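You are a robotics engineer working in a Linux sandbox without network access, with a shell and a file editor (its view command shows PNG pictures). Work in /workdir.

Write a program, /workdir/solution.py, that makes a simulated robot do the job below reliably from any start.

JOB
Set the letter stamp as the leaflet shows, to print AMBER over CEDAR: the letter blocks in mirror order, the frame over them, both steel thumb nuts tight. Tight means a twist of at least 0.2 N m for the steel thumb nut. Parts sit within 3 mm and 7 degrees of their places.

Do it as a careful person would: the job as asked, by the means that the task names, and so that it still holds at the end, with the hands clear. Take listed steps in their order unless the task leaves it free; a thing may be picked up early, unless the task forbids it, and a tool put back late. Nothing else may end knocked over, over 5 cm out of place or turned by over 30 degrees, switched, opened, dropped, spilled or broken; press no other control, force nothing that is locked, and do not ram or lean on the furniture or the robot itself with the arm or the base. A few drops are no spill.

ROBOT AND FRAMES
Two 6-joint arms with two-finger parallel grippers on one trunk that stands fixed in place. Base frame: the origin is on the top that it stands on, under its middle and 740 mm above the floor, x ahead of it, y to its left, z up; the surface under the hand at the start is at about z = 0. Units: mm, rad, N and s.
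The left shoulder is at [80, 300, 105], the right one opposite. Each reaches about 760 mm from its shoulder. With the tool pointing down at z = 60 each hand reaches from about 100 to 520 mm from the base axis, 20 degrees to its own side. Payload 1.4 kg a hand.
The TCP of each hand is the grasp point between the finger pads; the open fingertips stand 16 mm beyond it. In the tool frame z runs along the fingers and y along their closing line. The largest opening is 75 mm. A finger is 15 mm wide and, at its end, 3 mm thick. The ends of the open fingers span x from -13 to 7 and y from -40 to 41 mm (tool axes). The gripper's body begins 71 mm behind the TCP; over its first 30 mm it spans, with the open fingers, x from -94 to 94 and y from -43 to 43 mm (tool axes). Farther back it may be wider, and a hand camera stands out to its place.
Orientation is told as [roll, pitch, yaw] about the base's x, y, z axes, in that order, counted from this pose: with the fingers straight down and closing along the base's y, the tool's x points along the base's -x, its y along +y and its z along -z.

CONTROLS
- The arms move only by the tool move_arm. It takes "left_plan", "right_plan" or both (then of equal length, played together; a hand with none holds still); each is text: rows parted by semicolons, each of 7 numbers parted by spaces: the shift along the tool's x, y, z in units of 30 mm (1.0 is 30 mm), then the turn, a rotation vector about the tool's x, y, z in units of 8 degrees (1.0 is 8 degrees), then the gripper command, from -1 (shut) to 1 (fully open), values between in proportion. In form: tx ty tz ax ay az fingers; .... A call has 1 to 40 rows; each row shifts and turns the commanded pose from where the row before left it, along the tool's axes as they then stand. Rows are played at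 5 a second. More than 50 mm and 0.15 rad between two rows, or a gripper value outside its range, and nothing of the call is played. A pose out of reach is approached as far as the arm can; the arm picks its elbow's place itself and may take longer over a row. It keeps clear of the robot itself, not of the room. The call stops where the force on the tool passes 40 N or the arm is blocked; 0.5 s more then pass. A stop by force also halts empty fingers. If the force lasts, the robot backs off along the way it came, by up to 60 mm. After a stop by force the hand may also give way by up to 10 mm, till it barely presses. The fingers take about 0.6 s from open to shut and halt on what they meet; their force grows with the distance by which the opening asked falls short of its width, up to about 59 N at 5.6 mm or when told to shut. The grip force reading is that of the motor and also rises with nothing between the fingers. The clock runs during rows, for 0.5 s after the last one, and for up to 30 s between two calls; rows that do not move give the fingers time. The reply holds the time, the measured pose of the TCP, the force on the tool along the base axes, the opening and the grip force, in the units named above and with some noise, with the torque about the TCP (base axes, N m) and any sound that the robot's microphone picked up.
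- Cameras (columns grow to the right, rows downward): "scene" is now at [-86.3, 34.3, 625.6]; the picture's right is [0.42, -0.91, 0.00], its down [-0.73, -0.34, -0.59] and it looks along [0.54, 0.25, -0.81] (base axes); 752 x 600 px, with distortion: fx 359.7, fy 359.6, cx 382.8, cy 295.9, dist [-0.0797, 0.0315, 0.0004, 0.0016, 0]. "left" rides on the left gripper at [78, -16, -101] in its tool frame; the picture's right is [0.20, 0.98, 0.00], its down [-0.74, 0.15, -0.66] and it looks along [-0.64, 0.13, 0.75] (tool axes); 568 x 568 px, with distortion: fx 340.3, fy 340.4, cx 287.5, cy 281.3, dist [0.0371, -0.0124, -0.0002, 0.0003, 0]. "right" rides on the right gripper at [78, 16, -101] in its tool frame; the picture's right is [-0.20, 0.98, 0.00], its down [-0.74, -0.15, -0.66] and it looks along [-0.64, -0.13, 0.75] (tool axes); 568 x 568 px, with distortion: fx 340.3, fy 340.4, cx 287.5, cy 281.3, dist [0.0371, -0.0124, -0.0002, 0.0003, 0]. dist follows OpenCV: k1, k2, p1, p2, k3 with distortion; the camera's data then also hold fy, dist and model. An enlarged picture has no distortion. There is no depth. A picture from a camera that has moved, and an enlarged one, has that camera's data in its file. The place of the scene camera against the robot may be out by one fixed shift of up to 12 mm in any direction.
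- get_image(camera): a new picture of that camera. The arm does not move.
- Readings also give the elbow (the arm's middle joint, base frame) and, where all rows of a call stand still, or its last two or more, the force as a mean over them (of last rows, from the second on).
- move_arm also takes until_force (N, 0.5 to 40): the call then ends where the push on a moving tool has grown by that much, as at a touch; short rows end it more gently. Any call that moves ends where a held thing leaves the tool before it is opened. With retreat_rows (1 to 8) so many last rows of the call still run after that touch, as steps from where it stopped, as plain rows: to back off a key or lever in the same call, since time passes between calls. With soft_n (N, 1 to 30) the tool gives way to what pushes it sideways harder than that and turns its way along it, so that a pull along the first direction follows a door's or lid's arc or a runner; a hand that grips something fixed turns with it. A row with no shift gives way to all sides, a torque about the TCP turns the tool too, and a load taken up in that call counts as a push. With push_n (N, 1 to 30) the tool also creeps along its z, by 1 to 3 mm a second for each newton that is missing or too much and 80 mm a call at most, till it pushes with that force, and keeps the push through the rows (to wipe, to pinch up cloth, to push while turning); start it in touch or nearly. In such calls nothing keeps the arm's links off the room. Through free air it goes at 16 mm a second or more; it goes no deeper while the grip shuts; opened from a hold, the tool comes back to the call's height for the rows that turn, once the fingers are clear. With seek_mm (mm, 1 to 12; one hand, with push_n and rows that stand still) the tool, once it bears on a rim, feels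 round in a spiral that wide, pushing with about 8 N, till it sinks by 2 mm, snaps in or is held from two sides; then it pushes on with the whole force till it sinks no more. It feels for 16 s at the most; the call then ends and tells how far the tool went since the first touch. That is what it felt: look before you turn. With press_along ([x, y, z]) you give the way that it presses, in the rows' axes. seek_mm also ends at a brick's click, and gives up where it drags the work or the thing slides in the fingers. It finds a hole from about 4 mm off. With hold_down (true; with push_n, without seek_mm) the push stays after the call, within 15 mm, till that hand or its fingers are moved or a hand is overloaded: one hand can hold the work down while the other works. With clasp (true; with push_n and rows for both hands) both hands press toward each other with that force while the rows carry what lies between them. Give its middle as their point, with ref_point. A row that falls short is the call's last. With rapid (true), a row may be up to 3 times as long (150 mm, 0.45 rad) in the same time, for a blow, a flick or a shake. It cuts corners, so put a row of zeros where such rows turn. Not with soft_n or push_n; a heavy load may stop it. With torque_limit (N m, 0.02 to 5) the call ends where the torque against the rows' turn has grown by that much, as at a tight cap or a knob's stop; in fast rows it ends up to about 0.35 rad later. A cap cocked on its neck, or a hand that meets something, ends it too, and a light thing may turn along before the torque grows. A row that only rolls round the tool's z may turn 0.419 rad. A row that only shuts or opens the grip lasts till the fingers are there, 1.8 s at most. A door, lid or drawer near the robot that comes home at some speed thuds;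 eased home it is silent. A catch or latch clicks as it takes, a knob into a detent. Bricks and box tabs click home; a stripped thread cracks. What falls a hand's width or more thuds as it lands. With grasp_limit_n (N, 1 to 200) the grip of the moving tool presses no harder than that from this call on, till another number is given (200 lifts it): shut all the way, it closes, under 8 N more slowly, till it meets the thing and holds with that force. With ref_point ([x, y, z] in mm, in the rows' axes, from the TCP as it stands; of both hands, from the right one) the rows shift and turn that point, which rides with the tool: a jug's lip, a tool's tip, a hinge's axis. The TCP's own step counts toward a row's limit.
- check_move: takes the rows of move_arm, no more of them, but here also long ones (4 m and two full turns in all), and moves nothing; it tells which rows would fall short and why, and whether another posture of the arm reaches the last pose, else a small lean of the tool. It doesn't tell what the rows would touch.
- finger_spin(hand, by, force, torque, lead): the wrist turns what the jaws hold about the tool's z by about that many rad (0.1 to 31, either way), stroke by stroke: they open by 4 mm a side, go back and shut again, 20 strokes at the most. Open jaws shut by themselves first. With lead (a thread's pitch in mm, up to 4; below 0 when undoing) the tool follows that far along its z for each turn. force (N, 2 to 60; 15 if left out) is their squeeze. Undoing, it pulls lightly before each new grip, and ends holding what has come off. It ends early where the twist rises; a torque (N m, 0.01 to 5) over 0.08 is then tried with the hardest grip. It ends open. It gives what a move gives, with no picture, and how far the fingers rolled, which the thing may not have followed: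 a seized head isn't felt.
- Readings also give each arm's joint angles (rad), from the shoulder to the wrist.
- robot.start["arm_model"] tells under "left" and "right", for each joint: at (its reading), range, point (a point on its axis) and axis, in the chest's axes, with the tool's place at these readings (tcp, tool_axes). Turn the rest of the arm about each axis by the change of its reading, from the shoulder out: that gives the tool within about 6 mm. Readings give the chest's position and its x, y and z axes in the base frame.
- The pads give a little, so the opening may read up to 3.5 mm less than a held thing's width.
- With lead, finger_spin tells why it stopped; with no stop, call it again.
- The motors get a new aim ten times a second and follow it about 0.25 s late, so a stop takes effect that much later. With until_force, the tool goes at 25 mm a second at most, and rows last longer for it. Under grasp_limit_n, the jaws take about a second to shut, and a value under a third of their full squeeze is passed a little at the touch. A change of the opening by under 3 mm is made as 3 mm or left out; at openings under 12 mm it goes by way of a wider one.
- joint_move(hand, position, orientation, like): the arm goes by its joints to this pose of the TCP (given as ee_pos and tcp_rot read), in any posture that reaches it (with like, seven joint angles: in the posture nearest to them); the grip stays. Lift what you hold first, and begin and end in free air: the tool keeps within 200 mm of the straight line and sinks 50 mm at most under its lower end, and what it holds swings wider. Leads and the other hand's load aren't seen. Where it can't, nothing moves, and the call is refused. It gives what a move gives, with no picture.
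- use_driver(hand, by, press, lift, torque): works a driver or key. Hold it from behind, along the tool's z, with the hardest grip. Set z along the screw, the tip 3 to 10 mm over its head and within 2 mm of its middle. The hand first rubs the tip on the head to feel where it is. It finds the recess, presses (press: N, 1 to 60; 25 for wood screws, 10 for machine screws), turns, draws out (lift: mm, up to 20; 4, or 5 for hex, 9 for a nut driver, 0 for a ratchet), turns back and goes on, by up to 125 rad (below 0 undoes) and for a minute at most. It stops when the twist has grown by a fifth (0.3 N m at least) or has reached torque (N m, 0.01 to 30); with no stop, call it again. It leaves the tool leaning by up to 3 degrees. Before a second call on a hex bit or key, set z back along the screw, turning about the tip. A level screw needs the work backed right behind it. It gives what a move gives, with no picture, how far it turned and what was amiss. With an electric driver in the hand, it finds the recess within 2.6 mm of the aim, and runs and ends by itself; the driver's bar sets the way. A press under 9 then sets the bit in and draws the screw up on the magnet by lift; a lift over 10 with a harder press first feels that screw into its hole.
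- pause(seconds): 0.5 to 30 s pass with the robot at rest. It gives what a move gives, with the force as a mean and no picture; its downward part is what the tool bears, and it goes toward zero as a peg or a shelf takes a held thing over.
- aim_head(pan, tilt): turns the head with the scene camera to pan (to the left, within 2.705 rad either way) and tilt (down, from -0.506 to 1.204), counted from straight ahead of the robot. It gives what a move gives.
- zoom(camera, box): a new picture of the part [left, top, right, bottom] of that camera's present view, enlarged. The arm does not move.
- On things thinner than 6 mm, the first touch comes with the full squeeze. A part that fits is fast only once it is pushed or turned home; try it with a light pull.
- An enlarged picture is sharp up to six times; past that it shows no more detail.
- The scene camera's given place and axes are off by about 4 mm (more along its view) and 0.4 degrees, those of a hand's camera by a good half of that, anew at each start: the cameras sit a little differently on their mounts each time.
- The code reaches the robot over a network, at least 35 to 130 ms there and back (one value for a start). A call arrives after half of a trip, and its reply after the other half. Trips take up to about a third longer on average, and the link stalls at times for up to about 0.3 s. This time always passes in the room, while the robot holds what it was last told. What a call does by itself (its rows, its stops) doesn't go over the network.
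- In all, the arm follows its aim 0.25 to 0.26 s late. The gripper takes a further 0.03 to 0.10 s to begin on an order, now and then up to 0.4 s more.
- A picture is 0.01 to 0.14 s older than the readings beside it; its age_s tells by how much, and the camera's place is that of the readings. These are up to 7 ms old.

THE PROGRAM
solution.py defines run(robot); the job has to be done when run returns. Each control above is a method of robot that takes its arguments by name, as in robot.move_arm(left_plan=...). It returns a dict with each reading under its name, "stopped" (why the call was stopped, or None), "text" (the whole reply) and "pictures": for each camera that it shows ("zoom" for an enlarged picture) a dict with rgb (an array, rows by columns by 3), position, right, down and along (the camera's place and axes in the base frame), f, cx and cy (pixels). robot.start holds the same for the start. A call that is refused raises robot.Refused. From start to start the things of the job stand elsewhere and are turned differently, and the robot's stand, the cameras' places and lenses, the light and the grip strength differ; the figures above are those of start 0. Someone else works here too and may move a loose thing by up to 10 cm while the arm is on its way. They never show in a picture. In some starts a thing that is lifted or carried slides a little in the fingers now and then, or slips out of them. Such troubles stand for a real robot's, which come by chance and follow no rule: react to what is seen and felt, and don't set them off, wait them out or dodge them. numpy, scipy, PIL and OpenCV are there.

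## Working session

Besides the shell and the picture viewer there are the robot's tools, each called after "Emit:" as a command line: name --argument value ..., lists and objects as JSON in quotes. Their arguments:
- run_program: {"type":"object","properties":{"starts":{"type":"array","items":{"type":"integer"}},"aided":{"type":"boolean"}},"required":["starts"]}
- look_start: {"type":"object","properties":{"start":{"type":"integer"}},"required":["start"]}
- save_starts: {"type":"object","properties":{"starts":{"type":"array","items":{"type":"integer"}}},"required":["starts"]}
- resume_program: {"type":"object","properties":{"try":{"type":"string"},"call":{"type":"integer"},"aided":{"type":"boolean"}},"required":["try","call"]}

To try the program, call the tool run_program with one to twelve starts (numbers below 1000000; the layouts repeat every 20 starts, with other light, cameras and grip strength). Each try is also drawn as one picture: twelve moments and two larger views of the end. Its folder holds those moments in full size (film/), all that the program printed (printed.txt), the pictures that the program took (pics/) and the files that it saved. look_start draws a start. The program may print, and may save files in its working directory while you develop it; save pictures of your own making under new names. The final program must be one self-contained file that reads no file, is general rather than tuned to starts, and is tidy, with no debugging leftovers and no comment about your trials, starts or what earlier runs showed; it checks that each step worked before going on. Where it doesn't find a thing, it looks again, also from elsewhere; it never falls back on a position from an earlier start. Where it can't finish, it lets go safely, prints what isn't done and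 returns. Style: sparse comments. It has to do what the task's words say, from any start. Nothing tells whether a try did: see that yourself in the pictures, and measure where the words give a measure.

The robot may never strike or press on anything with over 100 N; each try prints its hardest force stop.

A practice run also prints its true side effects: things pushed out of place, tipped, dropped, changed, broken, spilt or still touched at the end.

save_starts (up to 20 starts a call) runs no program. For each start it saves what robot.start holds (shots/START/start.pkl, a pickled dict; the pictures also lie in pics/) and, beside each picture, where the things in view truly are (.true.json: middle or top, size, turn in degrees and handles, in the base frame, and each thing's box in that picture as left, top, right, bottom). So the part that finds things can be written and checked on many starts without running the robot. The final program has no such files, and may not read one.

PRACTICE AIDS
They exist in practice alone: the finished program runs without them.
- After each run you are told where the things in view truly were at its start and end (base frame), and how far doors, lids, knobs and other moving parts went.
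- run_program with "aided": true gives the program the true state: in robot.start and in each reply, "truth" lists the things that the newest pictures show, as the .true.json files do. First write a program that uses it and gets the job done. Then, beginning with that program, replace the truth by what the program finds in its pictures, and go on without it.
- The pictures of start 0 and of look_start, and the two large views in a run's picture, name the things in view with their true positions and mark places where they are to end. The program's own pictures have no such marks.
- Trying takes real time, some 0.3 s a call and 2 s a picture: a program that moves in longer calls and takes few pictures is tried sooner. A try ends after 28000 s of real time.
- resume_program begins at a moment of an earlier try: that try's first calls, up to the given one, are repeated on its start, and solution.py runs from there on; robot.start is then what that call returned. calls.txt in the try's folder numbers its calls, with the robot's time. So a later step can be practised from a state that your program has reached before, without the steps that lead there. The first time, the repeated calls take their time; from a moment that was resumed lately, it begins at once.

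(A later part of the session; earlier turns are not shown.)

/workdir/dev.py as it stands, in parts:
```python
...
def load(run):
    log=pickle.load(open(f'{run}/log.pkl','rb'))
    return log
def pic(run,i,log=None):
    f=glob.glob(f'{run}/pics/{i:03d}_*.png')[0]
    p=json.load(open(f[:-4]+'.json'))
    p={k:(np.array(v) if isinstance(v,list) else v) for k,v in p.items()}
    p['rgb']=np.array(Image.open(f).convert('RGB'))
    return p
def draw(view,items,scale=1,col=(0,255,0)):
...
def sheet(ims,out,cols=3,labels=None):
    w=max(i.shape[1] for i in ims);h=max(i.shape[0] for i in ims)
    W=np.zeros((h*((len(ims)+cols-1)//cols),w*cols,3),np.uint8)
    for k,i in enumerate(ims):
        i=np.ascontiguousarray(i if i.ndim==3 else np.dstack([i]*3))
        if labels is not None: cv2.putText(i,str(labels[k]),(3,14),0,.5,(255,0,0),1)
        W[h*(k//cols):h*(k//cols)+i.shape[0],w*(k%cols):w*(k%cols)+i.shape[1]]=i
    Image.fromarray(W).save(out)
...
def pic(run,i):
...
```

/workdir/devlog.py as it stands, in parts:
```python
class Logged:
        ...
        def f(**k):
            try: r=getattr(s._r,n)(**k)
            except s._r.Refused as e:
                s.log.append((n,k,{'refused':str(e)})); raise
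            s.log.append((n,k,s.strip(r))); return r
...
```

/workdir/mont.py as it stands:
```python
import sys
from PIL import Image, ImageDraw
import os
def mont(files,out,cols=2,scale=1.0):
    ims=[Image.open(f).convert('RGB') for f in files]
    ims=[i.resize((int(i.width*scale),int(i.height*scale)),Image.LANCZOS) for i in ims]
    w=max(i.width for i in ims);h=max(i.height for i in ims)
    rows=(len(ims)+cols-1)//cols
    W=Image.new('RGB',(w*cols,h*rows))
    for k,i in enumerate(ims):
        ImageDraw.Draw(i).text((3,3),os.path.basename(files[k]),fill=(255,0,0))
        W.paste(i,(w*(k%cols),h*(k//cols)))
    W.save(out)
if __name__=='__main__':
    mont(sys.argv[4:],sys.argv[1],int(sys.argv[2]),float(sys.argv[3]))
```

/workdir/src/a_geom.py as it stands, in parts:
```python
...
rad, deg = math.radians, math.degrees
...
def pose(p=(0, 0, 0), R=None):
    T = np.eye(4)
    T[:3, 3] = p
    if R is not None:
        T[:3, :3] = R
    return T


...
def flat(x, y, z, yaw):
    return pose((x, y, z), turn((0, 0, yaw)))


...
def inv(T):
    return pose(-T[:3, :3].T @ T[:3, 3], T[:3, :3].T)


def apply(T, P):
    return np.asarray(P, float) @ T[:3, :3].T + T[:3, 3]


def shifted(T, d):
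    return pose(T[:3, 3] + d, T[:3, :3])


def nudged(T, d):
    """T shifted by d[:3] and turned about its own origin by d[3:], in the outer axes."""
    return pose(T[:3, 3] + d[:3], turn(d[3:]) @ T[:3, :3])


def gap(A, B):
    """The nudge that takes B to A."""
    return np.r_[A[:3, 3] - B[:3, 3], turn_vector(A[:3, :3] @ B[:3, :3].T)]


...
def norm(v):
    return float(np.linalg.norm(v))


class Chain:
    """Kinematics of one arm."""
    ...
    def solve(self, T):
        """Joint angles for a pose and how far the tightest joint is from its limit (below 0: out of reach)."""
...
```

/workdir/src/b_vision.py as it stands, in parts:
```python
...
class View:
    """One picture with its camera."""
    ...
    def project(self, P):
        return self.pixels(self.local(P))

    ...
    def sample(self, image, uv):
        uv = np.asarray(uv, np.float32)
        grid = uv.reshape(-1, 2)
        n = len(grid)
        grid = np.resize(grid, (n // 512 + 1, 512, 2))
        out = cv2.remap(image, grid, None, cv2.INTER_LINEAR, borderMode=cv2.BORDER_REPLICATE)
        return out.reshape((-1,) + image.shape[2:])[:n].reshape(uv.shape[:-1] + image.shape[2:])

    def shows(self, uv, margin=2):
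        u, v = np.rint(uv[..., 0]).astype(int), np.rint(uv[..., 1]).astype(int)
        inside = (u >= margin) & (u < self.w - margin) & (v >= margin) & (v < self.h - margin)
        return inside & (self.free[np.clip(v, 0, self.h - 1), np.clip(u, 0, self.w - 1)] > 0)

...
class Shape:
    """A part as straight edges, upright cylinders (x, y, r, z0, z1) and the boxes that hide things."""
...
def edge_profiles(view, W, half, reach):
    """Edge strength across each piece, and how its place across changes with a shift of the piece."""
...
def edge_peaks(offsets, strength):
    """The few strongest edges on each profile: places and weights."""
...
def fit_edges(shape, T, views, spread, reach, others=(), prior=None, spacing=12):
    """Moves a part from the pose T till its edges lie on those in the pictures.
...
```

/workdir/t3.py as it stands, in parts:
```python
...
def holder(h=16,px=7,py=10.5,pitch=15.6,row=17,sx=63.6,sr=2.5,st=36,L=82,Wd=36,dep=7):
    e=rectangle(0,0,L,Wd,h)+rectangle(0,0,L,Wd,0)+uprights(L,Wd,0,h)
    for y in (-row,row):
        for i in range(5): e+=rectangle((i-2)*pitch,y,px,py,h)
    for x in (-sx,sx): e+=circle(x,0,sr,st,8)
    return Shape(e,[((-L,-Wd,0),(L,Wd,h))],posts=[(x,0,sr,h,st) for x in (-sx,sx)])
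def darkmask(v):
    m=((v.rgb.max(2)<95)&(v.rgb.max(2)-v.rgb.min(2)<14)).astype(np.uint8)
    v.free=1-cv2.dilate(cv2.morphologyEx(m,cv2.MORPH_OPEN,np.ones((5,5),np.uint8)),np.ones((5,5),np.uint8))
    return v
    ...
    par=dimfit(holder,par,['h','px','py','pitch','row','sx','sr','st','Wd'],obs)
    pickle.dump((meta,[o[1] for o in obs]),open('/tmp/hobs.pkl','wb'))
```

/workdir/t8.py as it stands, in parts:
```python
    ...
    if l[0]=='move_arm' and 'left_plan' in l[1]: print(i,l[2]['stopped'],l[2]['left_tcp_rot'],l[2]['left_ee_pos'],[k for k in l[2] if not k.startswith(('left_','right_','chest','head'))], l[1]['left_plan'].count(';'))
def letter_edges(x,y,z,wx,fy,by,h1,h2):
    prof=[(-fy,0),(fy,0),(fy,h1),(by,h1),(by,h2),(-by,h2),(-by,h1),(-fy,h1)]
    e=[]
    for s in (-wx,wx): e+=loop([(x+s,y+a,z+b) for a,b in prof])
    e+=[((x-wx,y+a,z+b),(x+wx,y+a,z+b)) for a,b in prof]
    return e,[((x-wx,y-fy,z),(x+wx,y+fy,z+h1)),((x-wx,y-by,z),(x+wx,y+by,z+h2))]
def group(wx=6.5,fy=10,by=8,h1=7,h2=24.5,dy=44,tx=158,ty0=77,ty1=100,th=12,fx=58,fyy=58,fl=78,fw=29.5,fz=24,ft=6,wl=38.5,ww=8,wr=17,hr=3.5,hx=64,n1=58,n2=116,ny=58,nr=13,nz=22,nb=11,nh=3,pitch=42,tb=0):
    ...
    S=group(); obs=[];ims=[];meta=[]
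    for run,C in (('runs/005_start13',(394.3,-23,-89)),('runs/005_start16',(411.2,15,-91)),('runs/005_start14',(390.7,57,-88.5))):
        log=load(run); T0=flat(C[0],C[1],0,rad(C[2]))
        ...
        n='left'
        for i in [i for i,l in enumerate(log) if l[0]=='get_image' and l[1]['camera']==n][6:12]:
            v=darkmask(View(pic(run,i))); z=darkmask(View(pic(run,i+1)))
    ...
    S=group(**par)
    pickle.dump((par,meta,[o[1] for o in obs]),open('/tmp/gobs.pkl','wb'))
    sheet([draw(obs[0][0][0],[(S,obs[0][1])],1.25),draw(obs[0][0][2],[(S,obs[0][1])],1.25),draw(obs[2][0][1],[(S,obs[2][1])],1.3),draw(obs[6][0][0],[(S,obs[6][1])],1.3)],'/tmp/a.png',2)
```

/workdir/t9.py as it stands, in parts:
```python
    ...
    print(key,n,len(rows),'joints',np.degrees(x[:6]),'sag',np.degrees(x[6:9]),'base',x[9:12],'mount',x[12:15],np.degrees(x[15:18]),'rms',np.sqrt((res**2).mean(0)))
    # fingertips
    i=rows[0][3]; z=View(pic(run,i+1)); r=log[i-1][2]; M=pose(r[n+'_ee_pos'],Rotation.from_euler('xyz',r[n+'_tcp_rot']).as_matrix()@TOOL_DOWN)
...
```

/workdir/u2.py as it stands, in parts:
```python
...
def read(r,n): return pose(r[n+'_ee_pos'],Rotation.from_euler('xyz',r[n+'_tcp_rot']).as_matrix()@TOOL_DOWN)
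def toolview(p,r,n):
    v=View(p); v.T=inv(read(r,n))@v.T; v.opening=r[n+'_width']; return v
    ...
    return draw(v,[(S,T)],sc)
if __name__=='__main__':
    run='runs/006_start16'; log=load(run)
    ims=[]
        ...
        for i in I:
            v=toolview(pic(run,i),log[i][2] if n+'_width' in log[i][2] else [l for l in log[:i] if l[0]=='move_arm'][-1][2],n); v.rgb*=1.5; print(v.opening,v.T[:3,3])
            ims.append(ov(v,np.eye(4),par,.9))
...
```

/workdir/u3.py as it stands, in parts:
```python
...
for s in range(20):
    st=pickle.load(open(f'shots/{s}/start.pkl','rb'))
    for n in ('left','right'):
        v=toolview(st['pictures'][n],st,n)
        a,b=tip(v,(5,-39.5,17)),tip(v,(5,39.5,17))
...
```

View /tmp/a.png

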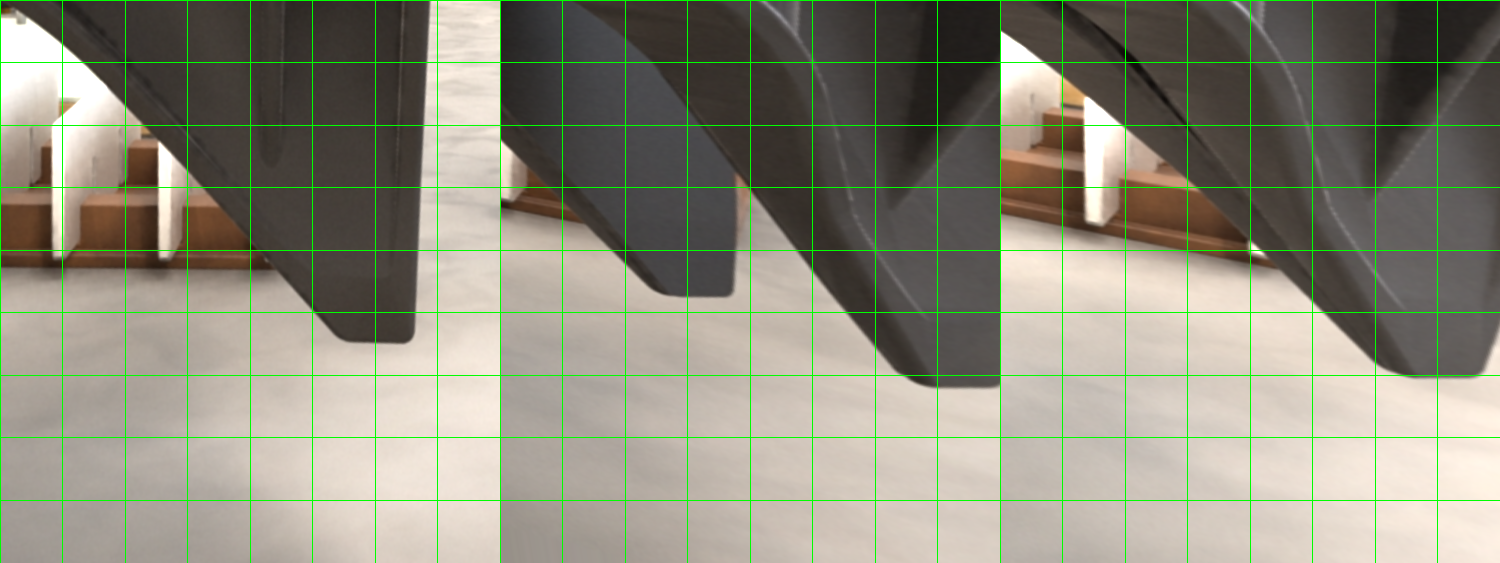

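```bash
cd /workdir; cat > u8.py <<'E'
exec(open('u2.py').read().split("if __name__")[0])
def edges(p,opening,cam_y):
    E=[]
    for s in (-1,1):
        y0=opening/2
        outer=[(p['ox0'],y0+p['oy0'],p['tz']-1),(p['ox1'],y0+p['oy1'],p['oz1']),(p['ox2'],y0+p['oy2'],-40)]
        far=[(p['nx0'],y0,p['tz']),(p['fx0'],y0,p['tz']),(p['fx2'],y0,-25)]
        near=[(p['nx0'],y0,p['tz']),(p['nx2'],y0,-40)]
        L=[outer] if y0-s*cam_y>3 else []
        if y0-s*cam_y>10: L.append(far)
        if y0-s*cam_y<-2: L.append(near)
        for l in L:
            l=np.array(l)*[1,s,1]; E+=list(zip(l,l[1:]))
    return np.array(E)
par=dict(ox0=6.5,oy0=3,ox1=8.3,oy1=5.7,oz1=-10.5,ox2=10,oy2=19,fx0=-5.5,fx2=-42,nx0=6.5,nx2=9.5,tz=17)
obs=[];meta=[]
def last(log,i): return [l for l in log[:i] if l[0] in('move_arm','start')][-1][2]
for s in range(20):
    st=pickle.load(open(f'shots/{s}/start.pkl','rb'))
    for n in ('left','right'):
        obs.append([[toolview(st['pictures'][n],st,n)],np.eye(4)]); meta.append((s,n))
def add(run,n,I):
    log=load(run); k=meta.index((int(run[-2:]),n))
    for i in I:
        v=toolview(pic(run,i),last(log,i),n); d=v.T[:3,3]-obs[k][0][0].T[:3,3]
        obs[k][0].append(v)
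        if v.f[0]<345: ref=v.T.copy(); v.T=obs[k][0][0].T.copy()
        else: v.T=obs[k][0][0].T@inv(ref)@v.T; v.T[:3,3]=obs[k][0][0].T[:3,3]
add('runs/006_start16','right',(6,8,10,11)); add('runs/006_start16','left',(23,25,27,28))
for run in ('runs/005_start13','runs/005_start14','runs/005_start16'):
    log=load(run)
    for n in ('left','right'):
        i=[i for i,l in enumerate(log) if l[0]=='get_image' and l[1]['camera']==n]
        add(run,n,(i[0],i[0]+1,i[2],i[2]+1))
def fit(par,free,widths):
  for width in widths:
    nP=len(free); blocks=[]
    for views,T in obs:
        Js=[];Ks=[];pl=[];wt=[];ww=[]
        for v in views:
            E=edges(par,v.opening,v.T[1,3]); Ed=[edges({**par,k:par[k]+.01},v.opening,v.T[1,3]) for k in free]
            ends=v.project(apply(T,E)); ln=np.linalg.norm(ends[:,1]-ends[:,0],axis=1)
            cnt=np.clip(np.rint(ln/(8*v.f[0]/340)),1,60).astype(int)*(ln>3); wh=np.repeat(np.arange(len(E)),cnt)
            t=((np.arange(len(wh))-np.repeat(np.cumsum(cnt)-cnt,cnt)+.5)/cnt[wh])[:,None]
            pts=lambda E:E[wh,0]*(1-t)+E[wh,1]*t
            P=pts(E); half=(E[wh,1]-E[wh,0])/cnt[wh,None]*.4; W=apply(T,P); keep=v.shows(v.project(W),4)
            w_=width*(v.f[0]/340)**.7
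            o,s,sl=edge_profiles(v,W[keep],half[keep]@T[:3,:3].T,int(w_)+1); p,w=edge_peaks(o,s)
            if p.shape[1]<6: p=np.pad(p,((0,0),(0,6-p.shape[1]))); w=np.pad(w,((0,0),(0,6-w.shape[1])))
            Js.append(np.c_[sl,np.cross(W[keep]-T[:3,3],sl)]); ww.append(np.full(len(p),w_))
            Ks.append(np.stack([(((pts(e)-P)[keep]*100)@T[:3,:3].T*sl).sum(1) for e in Ed],1)); pl.append(p); wt.append(w)
        blocks.append([np.concatenate(a) for a in (Js,Ks,pl,wt,ww)])
    N=nP+6*len(obs); d=np.zeros(N); d0=np.r_[np.zeros(nP),np.concatenate([gap(T,np.eye(4)) for _,T in obs])]
    for sc in (.55,.5,.45,.4,.35,.3,.3,.3):
        H=np.diag(np.r_[np.full(nP,1/4.),np.tile(1/np.array([2.5,2.5,2.5,.005,.005,.005])**2,len(obs))]); g=-H@(d+d0); sup=[]
        for i,(J,K,p,w,ww) in enumerate(blocks):
            idx=np.r_[np.arange(nP),nP+6*i+np.arange(6)]; A=np.c_[K,J]
            miss=p-(A@d[idx])[:,None]; sg=np.maximum(ww*sc,.7)
            vote=w*np.exp(-.5*(miss/sg[:,None])**2); tot=vote.sum(1); tr=tot/(tot+.15)/sg**2
            H[np.ix_(idx,idx)]+=(A*tr[:,None]).T@A; g[idx]+=A.T@(tr*(vote*miss).sum(1)/(tot+1e-9)); sup.append(np.minimum(vote.max(1)*2,1).mean())
        d+=np.linalg.solve(H,g)
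    for k,x in zip(free,d): par[k]+=x
    for i in range(len(obs)): obs[i][1]=nudged(obs[i][1],d[nP+6*i:nP+6*i+6])
    print(width,{k:round(float(par[k]),2) for k in free},np.mean(sup).round(3))
  return sup
fit(par,list(par),(20,14,10,7))
for o in obs: o[1]=np.eye(4)
sup=fit(par,list(par),(20,14,10,7,5,4,3,3,2,2))
G=np.array([gap(T,np.eye(4))*[1,1,1,57.3,57.3,57.3] for _,T in obs])
for m,g,s in zip(meta,G,sup):
    if m[0] in (13,14,16) or s<.6: print(m,g,round(s,2))
for k in (0,1): print(G[k::2].mean(0),G[k::2].std(0))
k=meta.index((16,'right'))
def o2(v,T): v.rgb=v.rgb*1.5; return draw(v,[(Shape(edges(par,v.opening,v.T[1,3]),[]),T)],1)
sheet([o2(obs[k][0][j],obs[k][1]) for j in (1,4)]+[o2(obs[k-1][0][4],obs[k-1][1])],'/tmp/a.png',3)
E
time python u8.py
```

```text
20 {'ox0': 6.73, 'oy0': 1.63, 'ox1': 7.26, 'oy1': 6.67, 'oz1': -10.39, 'ox2': 9.17, 'oy2': 16.72, 'fx0': -6.23, 'fx2': -36.34, 'nx0': 6.12, 'nx2': 8.04, 'tz': 15.23} 0.992
14 {'ox0': 6.61, 'oy0': 2.58, 'ox1': 7.45, 'oy1': 7.08, 'oz1': -12.73, 'ox2': 8.73, 'oy2': 17.01, 'fx0': -6.07, 'fx2': -35.01, 'nx0': 5.82, 'nx2': 5.68, 'tz': 15.1} 0.997
10 {'ox0': 6.82, 'oy0': 2.57, 'ox1': 7.75, 'oy1': 6.95, 'oz1': -13.66, 'ox2': 8.44, 'oy2': 17.24, 'fx0': -5.91, 'fx2': -34.57, 'nx0': 5.53, 'nx2': 2.83, 'tz': 14.94} 0.998
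7 {'ox0': 7.09, 'oy0': 2.43, 'ox1': 7.8, 'oy1': 6.93, 'oz1': -13.81, 'ox2': 8.55, 'oy2': 17.1, 'fx0': -5.83, 'fx2': -34.29, 'nx0': 5.22, 'nx2': -1.21, 'tz': 14.86} 0.997
20 {'ox0': 6.72, 'oy0': 1.91, 'ox1': 7.57, 'oy1': 7.39, 'oz1': -13.8, 'ox2': 9.35, 'oy2': 16.73, 'fx0': -6.28, 'fx2': -35.73, 'nx0': 4.92, 'nx2': -2.34, 'tz': 14.89} 0.996
14 {'ox0': 6.58, 'oy0': 2.54, 'ox1': 7.67, 'oy1': 7.15, 'oz1': -13.94, 'ox2': 8.69, 'oy2': 17.09, 'fx0': -6.07, 'fx2': -34.94, 'nx0': 4.67, 'nx2': -3.99, 'tz': 14.99} 0.998
10 {'ox0': 6.83, 'oy0': 2.53, 'ox1': 7.77, 'oy1': 6.98, 'oz1': -13.93, 'ox2': 8.41, 'oy2': 17.25, 'fx0': -5.9, 'fx2': -34.53, 'nx0': 4.41, 'nx2': -6.42, 'tz': 14.92} 0.998
7 {'ox0': 7.09, 'oy0': 2.39, 'ox1': 7.8, 'oy1': 6.91, 'oz1': -13.88, 'ox2': 8.55, 'oy2': 17.06, 'fx0': -5.84, 'fx2': -34.29, 'nx0': 4.06, 'nx2': -9.72, 'tz': 14.84} 0.997
5 {'ox0': 7.25, 'oy0': 2.3, 'ox1': 7.85, 'oy1': 6.85, 'oz1': -13.89, 'ox2': 8.69, 'oy2': 16.87, 'fx0': -5.76, 'fx2': -34.18, 'nx0': 3.73, 'nx2': -13.17, 'tz': 14.82} 0.997
4 {'ox0': 7.28, 'oy0': 2.26, 'ox1': 7.88, 'oy1': 6.83, 'oz1': -13.94, 'ox2': 8.77, 'oy2': 16.75, 'fx0': -5.75, 'fx2': -34.15, 'nx0': 3.79, 'nx2': -16.29, 'tz': 14.82} 0.995
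3 {'ox0': 7.25, 'oy0': 2.26, 'ox1': 7.86, 'oy1': 6.81, 'oz1': -13.94, 'ox2': 8.82, 'oy2': 16.64, 'fx0': -5.77, 'fx2': -34.18, 'nx0': 4.54, 'nx2': -18.79, 'tz': 14.8} 0.987
3 {'ox0': 7.29, 'oy0': 2.24, 'ox1': 7.88, 'oy1': 6.81, 'oz1': -13.97, 'ox2': 8.83, 'oy2': 16.63, 'fx0': -5.74, 'fx2': -34.16, 'nx0': 5.25, 'nx2': -21.71, 'tz': 14.79} 0.987
2 {'ox0': 7.28, 'oy0': 2.23, 'ox1': 7.86, 'oy1': 6.8, 'oz1': -13.97, 'ox2': 8.85, 'oy2': 16.58, 'fx0': -5.71, 'fx2': -34.22, 'nx0': 6.41, 'nx2': -24.12, 'tz': 14.81} 0.971
2 {'ox0': 7.33, 'oy0': 2.21, 'ox1': 7.88, 'oy1': 6.8, 'oz1': -13.97, 'ox2': 8.85, 'oy2': 16.61, 'fx0': -5.66, 'fx2': -34.2, 'nx0': 6.98, 'nx2': -26.96, 'tz': 14.79} 0.971
(13, 'left') [1.99 1.58 0.67 0.03 0.09 0.49] 0.96
(13, 'right') [-0.1  -2.4  -0.12 -0.21 -0.18 -0.22] 0.96
(14, 'left') [ 1.22 -2.33  1.04  0.09  0.13  0.66] 0.97
(14, 'right') [-3.87  1.5   2.22 -0.19 -0.24 -0.15] 0.96
(16, 'left') [ 1.95  1.34 -2.02 -0.09 -0.13  0.6 ] 0.86
(16, 'right') [-0.4   2.94  4.25 -0.17  0.14 -0.22] 0.91
[ 0.16 -0.48 -0.54 -0.07  0.03  0.3 ] [2.41 1.65 2.22 0.13 0.12 0.15]
[-0.32  0.13  0.66  0.06 -0.04 -0.2 ] [2.07 1.39 2.07 0.14 0.14 0.08]
real	0m6.028s
user	0m5.376s
sys	0m0.795s
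```

```bash
cd /workdir; python - <<'E'
s=open('t9.py').read()
s=s[:s.index("    # fingertips")]+"""    if n=='left':
        for (a,e,k,i),r_ in zip(rows,res): print(k,i,np.array(log[i-1][2]['left_ee_pos']),e*[1,1,1,57.3,57.3,57.3],r_)
"""
exec(s)
print(par)
E
```

```text
13 left 10 joints [ 1.69  0.33  0.45 -1.88  2.76  2.95] sag [-1.25 -0.73  0.03] base [-3.56 -0.54 -0.65] mount [-2.39 -0.65  6.07] [ 0.13 -0.04 -0.04] rms [0.69 1.41 1.39 0.08 0.29 0.13]
0 11 [257.9  15.9  71.2] [ 2.7  -9.28 -5.12 -0.25 -4.35  1.83] [-0.64 -0.59 -0.24 -0.11 -0.48 -0.04]
0 15 [258.8  15.7  70.7] [  2.54 -11.75  -5.89  -0.35  -4.02   2.  ] [ 0.7  -0.59 -0.55 -0.07 -0.25  0.14]
0 19 [258.4  16.2  70.8] [ -0.85 -13.67  -6.13  -0.48  -4.11   2.05] [ 0.37 -0.89 -1.49  0.07 -0.47  0.19]
0 31 [257.8  16.3 114.6] [ -6.58 -12.32  -3.46  -0.9   -3.86   1.94] [-1.31 -2.59 -2.24  0.04 -0.35  0.09]
1 35 [348.3  18.9  56.1] [-4.39 -8.8   2.09 -0.31 -3.6   1.24] [-0.22  0.72  1.03  0.02  0.16  0.06]
1 39 [349.1  17.7  56.5] [ -4.31 -12.35   0.29  -0.16  -3.65   1.07] [-0.87 -0.49  0.9   0.11  0.07 -0.12]
1 43 [349.4  17.7  56.3] [ -1.25 -12.66  -1.37  -0.01  -3.69   1.  ] [-0.43 -0.17  0.97  0.06  0.09 -0.19]
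1 47 [348.8  18.4  55.2] [  1.85 -10.51  -2.36   0.33  -3.82   1.01] [-0.26  0.28  1.14  0.11  0.08 -0.15]
1 51 [349.3  18.4  54.7] [ 3.2  -7.07 -1.11  0.4  -3.76  1.05] [-0.47  0.77  2.08 -0.01  0.23 -0.1 ]
1 55 [439.3  38.7  64.9] [-1.9  -9.6   0.16  0.39 -3.55  1.36] [ 0.84  3.21 -1.83  0.12  0.3   0.18]
13 right 1 joints [-2.4   1.98  0.06  3.02 -0.38 -3.98] sag [ 0.44  0.01 -0.07] base [0.3  0.08 0.15] mount [-0.76 -2.69 -1.33] [-0.06  0.04 -0.02] rms [0.19 0.05 0.05 0.06 0.09 0.05]
16 left 12 joints [-0.53  2.21  1.23  0.36 -0.61 -0.57] sag [-2.72 -0.95 -0.02] base [ 1.11 -1.22 -0.61] mount [-2.38 -1.71  6.04] [0.04 0.11 0.03] rms [0.47 0.59 1.99 0.13 0.27 0.13]
0 11 [252.8  17.4  64.7] [ 1.57  2.82 -9.13  0.27  1.23  0.39] [-0.24 -0.58  0.21 -0.    0.01 -0.02]
0 15 [255.1  16.2  63.1] [ 2.21  2.18 -9.57  0.37  0.87  0.42] [ 0.74  0.18 -0.46 -0.04 -0.41  0.03]
0 19 [254.5  16.8  64. ] [  0.35   1.83 -10.23   0.49   0.76   0.46] [ 0.35  0.57 -1.01 -0.11 -0.5   0.06]
0 23 [254.7  16.9  62.2] [ -1.15   1.93 -11.96   0.95   1.23   0.39] [ 0.55 -0.08 -2.34  0.2   0.1  -0.01]
0 27 [254.7  17.   62.5] [ -2.53   4.17 -12.32   0.87   0.94   0.61] [ 0.05  0.42 -2.2   0.09 -0.05  0.21]
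0 31 [254.2  15.8 107.8] [ -2.89   3.31 -12.37   1.03   0.91   0.48] [-0.64  0.1  -2.26  0.26 -0.07  0.07]
1 35 [365.8  59.9  51.4] [-4.19  2.19 -5.74  0.24  0.96 -0.27] [-0.63 -0.6   2.61  0.04  0.07 -0.13]
1 39 [375.   55.4  50.9] [-1.46  0.27 -6.45  0.09  0.6  -0.31] [ 0.8  -0.75  1.07 -0.07 -0.36 -0.16]
1 43 [366.8  61.7  51.1] [-1.12  0.51 -4.93  0.32  1.18 -0.21] [-0.32 -0.01  2.49  0.23  0.05 -0.08]
1 47 [367.1  58.7  47.7] [ 0.87  0.47 -5.11 -0.02  1.23 -0.22] [ 0.15 -0.77  1.96  0.07  0.12 -0.09]
1 51 [366.5  59.3  47.6] [ 1.    2.43 -4.8  -0.2   1.08 -0.29] [-0.07 -0.48  2.41  0.03  0.07 -0.15]
1 55 [459.   74.5  59.8] [-1.92  1.67 -6.72 -0.11  1.18  0.12] [-0.03  1.22 -2.69  0.12  0.55  0.26]
16 right 6 joints [0.2  0.44 0.23 0.02 2.58 1.84] sag [0.01 0.32 0.13] base [-0.02  0.18 -0.  ] mount [ 0.81 -1.89  0.07] [ 0.1  -0.21  0.06] rms [0.46 0.36 0.68 0.09 0.18 0.09]
14 left 12 joints [ 0.73  0.86  2.18 -3.45  0.02 -0.18] sag [-2.42 -0.34 -0.22] base [-4.73  0.14 -0.12] mount [-1.71  2.34  1.06] [-0.07  0.07 -0.03] rms [0.59 1.07 2.71 0.2  0.21 0.1 ]
0 11 [200.7  -2.8  60. ] [-7.43 -4.1  -5.1  -2.23 -1.07 -1.01] [-0.72 -0.83 -1.09 -0.14  0.19 -0.14]
0 15 [202.4  -3.3  59.1] [-4.3  -4.27 -6.8  -1.71 -1.72 -0.83] [ 0.4  -0.43 -2.06  0.34 -0.48  0.04]
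0 19 [203.   -3.3  60. ] [-3.47 -6.23 -7.85 -1.91 -1.26 -0.83] [ 0.06 -0.18 -2.66  0.18 -0.12  0.04]
0 23 [202.6  -3.9  58.4] [-4.5  -9.07 -8.52 -2.04 -1.21 -0.8 ] [-0.18 -0.53 -3.28  0.17 -0.2   0.06]
0 27 [203.2  -4.3  58.5] [ -7.05 -10.86  -7.54  -1.97  -1.03  -0.82] [-0.46 -0.94 -2.88  0.38 -0.14  0.05]
0 31 [202.   -4.7 103.4] [ -8.12 -11.56  -7.31  -2.32  -0.98  -0.91] [-1.71 -0.98 -2.51  0.05 -0.09 -0.05]
1 35 [345.1  98.4  45.1] [-2.8  -9.5   0.51 -1.85 -2.01 -0.44] [ 0.38 -0.08  3.74 -0.1  -0.01  0.13]
1 39 [345.4  96.6  43.9] [-1.3  -8.7  -1.18 -1.81 -2.09 -0.64] [-0.26 -0.6   2.82 -0.21 -0.08 -0.07]
1 43 [345.3  98.4  44.2] [-0.45 -5.24 -1.8  -1.51 -2.12 -0.7 ] [-0.16  0.31  2.66 -0.1  -0.06 -0.13]
1 47 [344.2  98.6  43.6] [-1.67 -2.51 -1.48 -1.46 -2.17 -0.66] [-0.15  0.69  2.95 -0.2  -0.06 -0.09]
1 51 [344.5  97.8  43.6] [-3.9  -1.92 -0.31 -1.35 -2.17 -0.62] [-0.05  0.59  3.38 -0.14  0.   -0.05]
1 55 [436.2 118.4  53.6] [ 0.99 -5.86 -1.05 -1.46 -2.22 -0.35] [-0.19  3.06 -1.11 -0.    0.41  0.22]
14 right 6 joints [-0.66  1.27 -0.71  1.24  1.12 -1.  ] sag [0.2  0.46 0.39] base [0.2  0.33 0.07] mount [ 3.9  -1.43 -0.55] [-0.02  0.05  0.  ] rms [0.55 0.31 0.49 0.1  0.11 0.15]
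{'wx': np.float64(6.51405261680543), 'fy': np.float64(10.051681466774594), 'by': np.float64(7.480431721628379), 'h1': np.float64(8.100874415993484), 'h2': np.float64(23.06964383539361), 'dy': np.float64(43.988933964640985), 'tx': np.float64(159.69043100047236), 'ty0': np.float64(77.63060018814018), 'ty1': np.float64(99.86202640954141), 'th': np.float64(10.187261126093503), 'fx': np.float64(60.0100271205803), 'fyy': np.float64(58.25775677405703), 'fl': np.float64(78.07430208605689), 'fw': np.float64(29.647875647873747), 'fz': np.float64(22.810253543360187), 'ft': np.float64(5.435784402200863), 'wl': np.float64(38.6807998826503), 'ww': np.float64(8.213498664643684), 'wr': np.float64(17.06015690181755), 'hr': np.float64(3.277018301926446), 'hx': np.float64(64.03272479195063), 'n1': np.float64(58.01693987277608), 'n2': np.float64(116.013554083705), 'ny': np.float64(58.023642660624034), 'nr': np.float64(12.11248269394656), 'nz': np.float64(21.257690003973927), 'nb': np.float64(9.990771631962348), 'nh': np.float64(3.037042335230993), 'pitch': 42, 'tb': np.float64(0.7166828855259902)}
```

```bash
cd /workdir; python mont.py /tmp/a.png 5 0.45 $(for i in $(seq 0 19); do ls shots/$i/pics/*scene.png; done); ls shots/3 shots/3/pics; head -c 900 shots/3/pics/000_scene.true.json
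```

```text
shots/3:
pics
start.pkl

shots/3/pics:
000_left.json
000_left.png
000_left.true.json
000_right.json
000_right.png
000_right.true.json
000_scene.json
000_scene.png
000_scene.true.json
{"time_s": 0.0, "things": [{"name": "brass letter holder", "centre": [164.0, 40.0, 21.0], "size": [164.0, 72.0, 41.0], "yaw": 113.0, "tilt": 0, "foot_top_z": [0.0, 41.0], "box": [386, 322, 489, 367]}, {"name": "letter a", "centre": [332.0, 184.0, 19.0], "size": [13.0, 20.0, 26.0], "yaw": -74.0, "tilt": 0, "foot_top_z": [6.0, 33.0], "box": [387, 234, 395, 248]}, {"name": "letter a", "centre": [343.0, 144.0, 19.0], "size": [13.0, 20.0, 26.0], "yaw": -74.0, "tilt": 0, "foot_top_z": [6.0, 33.0], "box": [409, 236, 417, 251]}, {"name": "letter b", "centre": [355.0, 104.0, 19.0], "size": [13.0, 20.0, 26.0], "yaw": -74.0, "tilt": 0, "foot_top_z": [6.0, 33.0], "box": [430, 237, 439, 253]}, {"name": "letter c", "centre": [367.0, 63.0, 19.0], "size": [13.0, 20.0, 26.0], "yaw": -74.0, "tilt": 0, "foot_top_z": [6.0, 33.0], "box": [453, 239, 461, 255]}, {"name": "letter d", "centre": [378.0, 23.0, 19.
```

```bash
cd /workdir; cat > u9.py <<'E'
exec(open("t3.py").read().split("if __name__")[0])
src=open('t8.py').read(); exec(src[src.index('def letter_edges'):src.rindex('if __name__')])
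hm,hT=pickle.load(open('/tmp/hobs.pkl','rb')); par,gm,gT=pickle.load(open('/tmp/gobs.pkl','rb'))
SH=holder(h=16,sx=64,sr=3,st=35,pitch=15.63,row=17.03); SG=group(**par)
W={'13':((259,16,88.4),(394.3,-23,-89)),'16':((255,16,-94),(411.2,15,-91)),'14':((203,-4,-36),(390.7,57,-88.5))}
ims=[]
for m,T in zip(gm,gT):
    if m[1]=='scene': continue
    k=m[0][-2:]; v=darkmask(View(pic(m[0],m[2])))
    H=flat(*W[k][0][:2],0,rad(W[k][0][2])); G=flat(*W[k][1][:2],0,rad(W[k][1][2]))
    T=fit_edges(SG,T,[v],[15,15,15,.1,.1,.1],2).T
    U=T@inv(G)@shifted(H,[0,0,5])
    F=fit_edges(SH,U,[v],[2,2,3,.001,.001,.01],2.5)
    if F.count>60:
        print(m,(G@inv(T)@F.T)[:3,3]-H[:3,3],round(F.support,2),F.count)
        if len(ims)<2 and F.support>.8: ims.append(draw(v,[(SH,F.T),(SG,T)],1.5))
sheet(ims,'/tmp/a.png',2)
E
python u9.py
```

```text
('runs/005_start13', 'left', 35) [-0.19  1.06  4.04] 0.94 160
('runs/005_start13', 'left', 39) [0.02 1.06 5.02] 0.94 214
('runs/005_start13', 'left', 43) [0.27 1.11 4.48] 0.97 111
('runs/005_start13', 'left', 47) [0.22 1.04 4.71] 0.92 100
('runs/005_start13', 'left', 51) [-0.16  1.03  4.95] 0.99 156
('runs/005_start16', 'left', 35) [-0.41  0.79  4.45] 0.83 101
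('runs/005_start16', 'left', 39) [-0.49  0.74  4.72] 0.78 153
('runs/005_start16', 'left', 43) [-0.3   1.1   4.65] 0.9 85
('runs/005_start16', 'left', 51) [-0.28  0.78  3.85] 0.76 83
('runs/005_start14', 'left', 39) [ 0.09 -0.42  4.34] 0.93 88
```

```bash
cd /workdir; cat > u10.py <<'E'
exec(open("t3.py").read().split("if __name__")[0])
par,gm,gT=pickle.load(open('/tmp/gobs.pkl','rb'))
rows=[]
def faces(v,T):
    tops=[];fr=[]
    for y in (0,-44):
        for i in range(7):
            x=(i-3)*42
            a,b=np.meshgrid(np.arange(-7.5,7.5,.15),np.arange(8.5,-8.5,-.15))
            tops.append(v.sample(v.rgb,v.project(apply(T,np.stack([a+x,b+y,a*0+6+26.3],-1)))))
            fr.append(v.sample(v.rgb,v.project(apply(T,np.stack([a+x,a*0+y-7.5,b+6+15.5],-1)))))
    return np.vstack([np.hstack(tops),np.hstack(fr)]).clip(0,255).astype(np.uint8)
for m,T in zip(gm,gT):
    if m[1]=='scene':
        for i in ((4,5,6) if m[0][-2:]=='13' else (5,)):
            v=View(pic(m[0],i)); print(m,i,v.f); rows.append(faces(v,T))
    elif m[0][-2:]=='13' and m[2] in (35,51):
        v=View(pic(m[0],m[2]+(m[2]==35))); rows.append(faces(v,T))
Image.fromarray(np.vstack(rows[:6])).save('/tmp/a.png')
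E
python u10.py
```

```text
('runs/005_start13', 'scene', 4) 4 [1416.1 1416.1]
('runs/005_start13', 'scene', 4) 5 [2577.8 2577.8]
('runs/005_start13', 'scene', 4) 6 [2567.7 2567.7]
('runs/005_start16', 'scene', 4) 5 [2453.6 2453.6]
('runs/005_start14', 'scene', 4) 5 [2765.3 2765.3]
```

View /tmp/a.png

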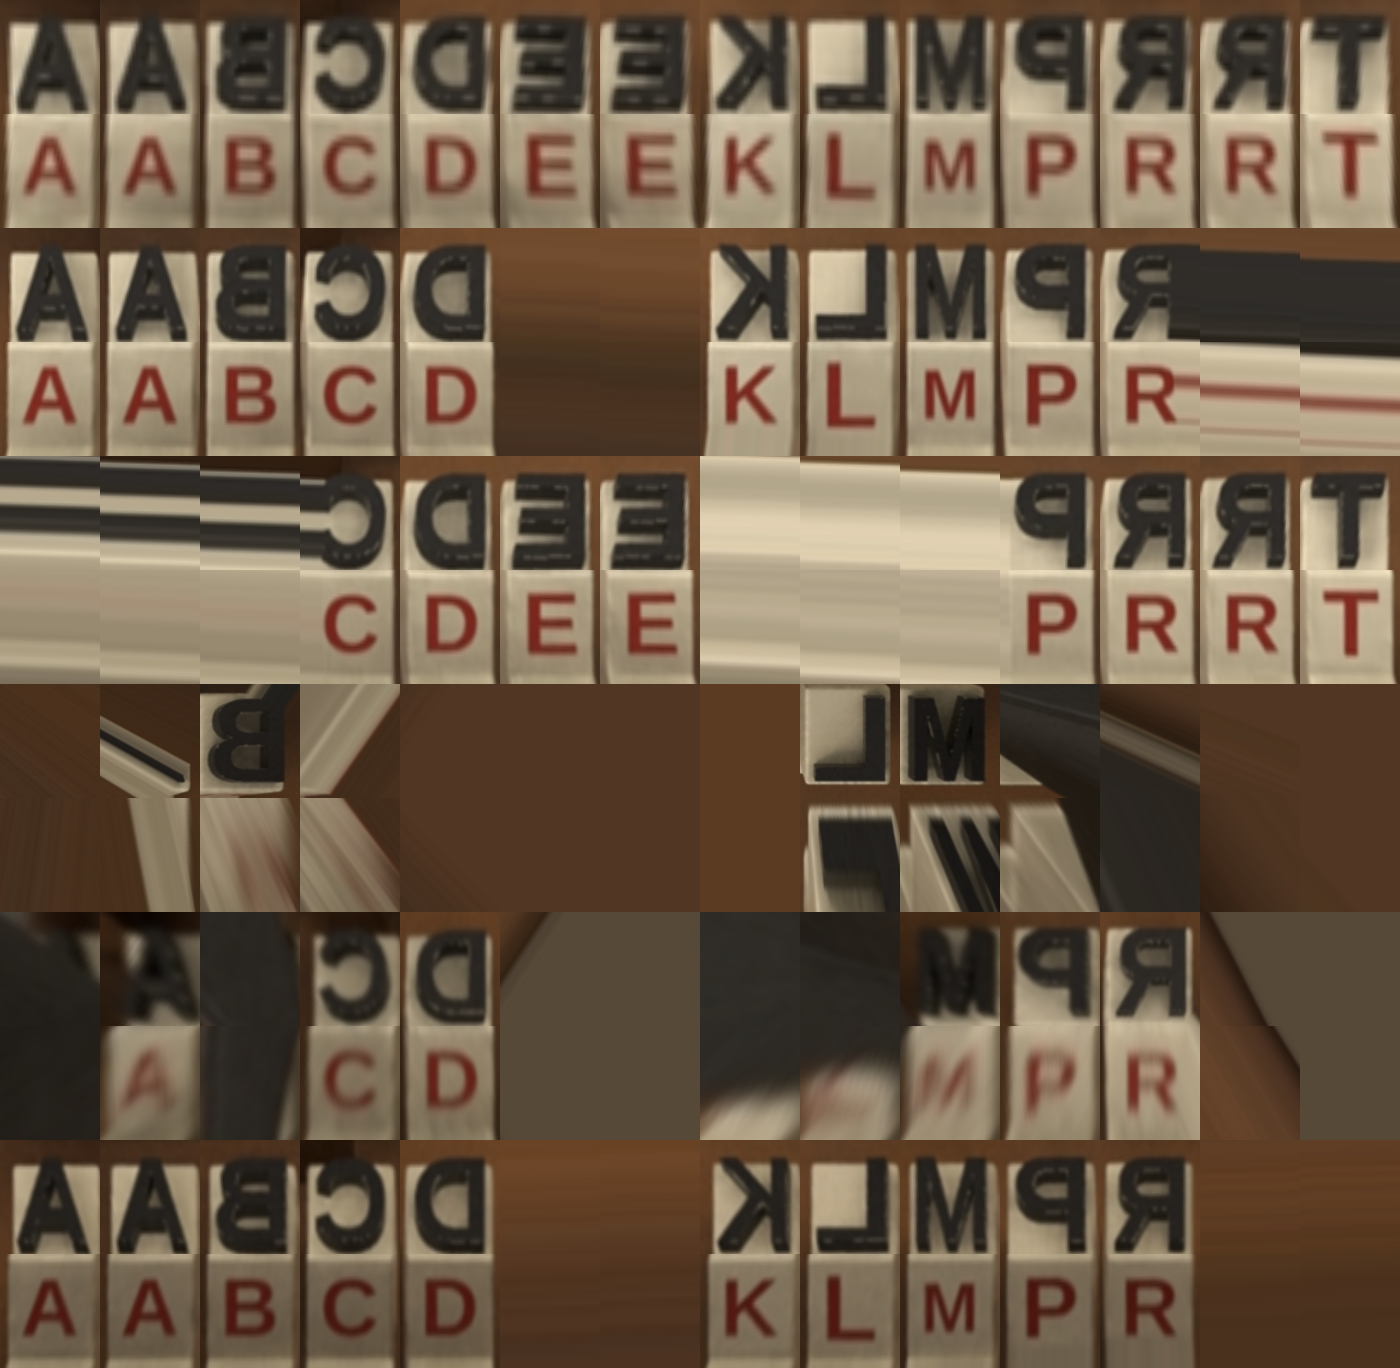

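```bash
cd /workdir; cat > u11.py <<'E'
exec(open("t3.py").read().split("if __name__")[0])
def chroma(v):
    t=np.log(v.rgb+8); c=np.stack([t[...,0]-t[...,1],t[...,1]-t[...,2]],-1)
    s=c[::4,::4].reshape(-1,2); m=np.zeros(2)
    for r in (.35,.2,.12): m=np.median(s[np.abs(s-m).max(1)<r],0)
    return c-m,m
for s in range(20):
    st=pickle.load(open(f'shots/{s}/start.pkl','rb')); v=View(st['pictures']['scene']); c,m=chroma(v)
    th=json.load(open(f'shots/{s}/pics/000_scene.true.json'))['things']
    H=[t for t in th if 'holder' in t['name']][0]; C=[t for t in th if t['name']=='letter c']
    T=flat(*H['centre'][:2],21,rad(H['yaw']))
    P=np.array([[x,y,0] for x in (-55,-50,50,55) for y in (-20,-10,10,20)]); b=v.sample(c,v.project(apply(T,P))); br=v.sample(v.rgb,v.project(apply(T,P)))
    w=np.zeros((1,2))
    if C:
        T=flat(*C[0]['centre'][:2],6,rad(C[0]['yaw'])); P=np.array([[x,y,0] for x in range(-110,111,20) for y in (-66,-62)]); w=v.sample(c,v.project(apply(T,P)))
    print(s,'cast',m,chroma(View(st['pictures']['left']))[1],'brass',np.median(b,0),np.median(br,0).round(),'wood',np.median(w,0))
hm,hT=pickle.load(open('/tmp/hobs.pkl','rb'))
for mm,T in list(zip(hm,hT))[::3]:
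    v=View(pic(mm[0],mm[2])); c,m=chroma(v); P=np.array([[x,y,16] for x in (-55,-50,50,55) for y in (-20,-10,10,20)]); b=v.sample(c,v.project(apply(T,P))); print(mm,m,np.percentile(b,[30,50,90],axis=0).ravel())
E
python u11.py
```

```text
0 cast [0.   0.08] [0.04 0.1 ] brass [0.24 0.8 ] [114.  89.  34.] wood [0.29 0.26]
1 cast [0.05 0.06] [0.06 0.06] brass [0.23 0.81] [126.  93.  36.] wood [0.3  0.28]
2 cast [0.04 0.11] [0.02 0.09] brass [0.24 0.85] [88. 65. 19.] wood [0.33 0.34]
3 cast [0.08 0.1 ] [0.07 0.08] brass [0.22 0.79] [185. 137.  51.] wood [0.34 0.36]
4 cast [0.02 0.07] [0.02 0.08] brass [0.22 0.8 ] [150. 117.  45.] wood [0.33 0.35]
5 cast [0.05 0.08] [0.04 0.06] brass [0.23 0.79] [144. 107.  41.] wood [0.33 0.36]
6 cast [0.06 0.13] [0.05 0.12] brass [0.22 0.81] [162. 121.  43.] wood [0.32 0.34]
7 cast [0.05 0.1 ] [0.1 0.1] brass [0.21 0.77] [153. 117.  50.] wood [0.33 0.34]
8 cast [0.06 0.08] [0.06 0.06] brass [0.23 0.8 ] [111.  81.  28.] wood [0.33 0.34]
9 cast [0.02 0.06] [0.09 0.09] brass [0.24 0.83] [118.  89.  32.] wood [0.33 0.34]
10 cast [0.06 0.1 ] [0.07 0.08] brass [0.22 0.79] [134.  99.  36.] wood [0.3  0.29]
11 cast [-0.02  0.02] [-0.01  0.02] brass [0.23 0.79] [91. 72. 27.] wood [0.16 0.13]
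12 cast [0.05 0.06] [0.01 0.04] brass [0.24 0.77] [152. 113.  45.] wood [0.26 0.21]
13 cast [0.04 0.09] [0.05 0.1 ] brass [0.25 0.85] [132.  97.  34.] wood [0.31 0.32]
14 cast [0.05 0.06] [0.06 0.04] brass [0.23 0.81] [134.  98.  36.] wood [0.33 0.36]
15 cast [0.04 0.1 ] [0.   0.07] brass [0.21 0.78] [140. 107.  40.] wood [0.3  0.29]
16 cast [0.06 0.11] [0.06 0.13] brass [0.25 0.84] [117.  84.  28.] wood [0.34 0.38]
17 cast [0.08 0.12] [0.01 0.1 ] brass [0.22 0.82] [177. 128.  45.] wood [0.34 0.38]
18 cast [0.03 0.11] [0.06 0.09] brass [0.24 0.84] [115.  86.  28.] wood [0.33 0.35]
19 cast [0.05 0.1 ] [0.02 0.09] brass [0.21 0.78] [141. 109.  40.] wood [0.28 0.26]
('runs/005_start13', 'left', 11) [0.06 0.1 ] [0.23 0.79 0.23 0.81 0.26 0.86]
('runs/005_start13', 'left', 23) [0.06 0.1 ] [0.2  0.79 0.23 0.81 0.26 0.89]
('runs/005_start13', 'right', 68) [0.02 0.08] [0.2  0.77 0.22 0.78 0.24 0.83]
('runs/005_start13', 'right', 80) [0.02 0.09] [0.2  0.76 0.21 0.78 0.22 0.82]
('runs/005_start16', 'left', 11) [0.06 0.13] [0.21 0.8  0.21 0.81 0.24 0.84]
('runs/005_start16', 'left', 23) [0.05 0.12] [0.13 0.56 0.21 0.8  0.24 0.83]
('runs/005_start16', 'right', 68) [0.07 0.13] [0.2  0.79 0.22 0.8  0.25 0.83]
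('runs/005_start16', 'right', 80) [0.08 0.14] [0.2  0.79 0.21 0.81 0.22 0.83]
('runs/005_start14', 'left', 11) [0.06 0.05] [0.22 0.78 0.23 0.81 0.25 0.85]
('runs/005_start14', 'left', 23) [0.05 0.04] [-0.05  0.4  -0.02  0.47  0.25  0.82]
('runs/005_start14', 'right', 68) [0.06 0.06] [0.1  0.59 0.18 0.72 0.23 0.83]
('runs/005_start14', 'right', 80) [0.07 0.06] [0.18 0.71 0.2  0.76 0.23 0.82]
```

```bash
cd /workdir; cat > u12.py <<'E'
exec(open('u2.py').read().split("if __name__")[0])
st=pickle.load(open('shots/0/start.pkl','rb'))
ch=Chain(st['arm_model']['left'],pose(st['chest position'],np.array(st['chest axes']).T))
print(ch.point,ch.axis,np.degrees(ch.range),ch.tool,np.degrees(ch.zero))
run='runs/009_start14'; log=load(run)
idx=[i for i,l in enumerate(log) if l[0]=='zoom'][:3]
print([(i,l[0],l[1].get('camera')) for i,l in enumerate(log[:16])])
E
python u12.py; ls runs/009_start14/film runs/006_start16/film
```

```text
[[ 60.2 300.1  64.1]
 [ 80.2 300.  105. ]
 [191.3 299.5 344.5]
 [441.9 298.5 373.2]
 [481.7 298.3 299.4]
 [442.4 298.3 263.9]] [[ 0.  0. -1.]
 [ 0.  1.  0.]
 [ 0.  1.  0.]
 [ 0.  1.  0.]
 [ 1. -0.  0.]
 [-0.  0.  1.]] [[-148.  173.]
 [ -88.  118.]
 [   2.  175.]
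 [ -88.   88.]
 [   2.  178.]
 [-118.  118.]] [[ -1.   -0.    0.  399. ]
 [ -0.    1.   -0.  297.5]
 [ -0.   -0.   -1.  132.7]
 [  0.    0.    0.    1. ]] [ 0.24 24.88 72.35 82.51 89.72  0.46]
[(0, 'start', None), (1, 'move_arm', None), (2, 'move_arm', None), (3, 'move_arm', None), (4, 'move_arm', None), (5, 'move_arm', None), (6, 'move_arm', None), (7, 'move_arm', None), (8, 'get_image', 'right'), (9, 'zoom', 'right'), (10, 'move_arm', None), (11, 'get_image', 'right'), (12, 'zoom', 'right'), (13, 'move_arm', None), (14, 'get_image', 'right'), (15, 'zoom', 'right')]
runs/006_start16/film:
00_0s.png
01_5s.png
02_11s.png
03_17s.png
04_23s.png
05_30s.png
06_30s.png
07_36s.png
08_43s.png
09_43s.png
10_46s.png
11_47s.png

runs/009_start14/film:
00_0s.png
01_13s.png
02_31s.png
03_42s.png
04_54s.png
05_66s.png
06_82s.png
07_94s.png
08_104s.png
09_117s.png
10_140s.png
11_152s.png
```

```bash
cd /workdir; cat > u13.py <<'E'
exec(open('u2.py').read().split("if __name__")[0])
run='runs/009_start14'; log=load(run)
ims=[]
for i in (8,):
    r=[l for l in log[:i] if l[0]=='move_arm'][-1][2]
    v=toolview(pic(run,i),r,'left'); print(v.T[:3,3])
    X,Z=np.meshgrid(np.arange(-140,140,.5),np.arange(-220,40,.5))
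    im=v.sample(v.rgb,v.project(np.stack([X,X*0-0,Z],-1)))
    im=np.clip(im*1.6,0,255).astype(np.uint8); im[::40]=(0,255,0); im[:,::40]=(0,255,0)
    ims+=[im,np.clip(v.rgb*1.6,0,255).astype(np.uint8)]
im=np.array(Image.open('runs/009_start14/film/03_42s.png').convert('RGB')); print(im.shape); ims.append(im)
sheet(ims,'/tmp/a.png',3)
E
python u13.py
```

```text
[  12.95 -274.93  -66.64]
(400, 640, 3)
```

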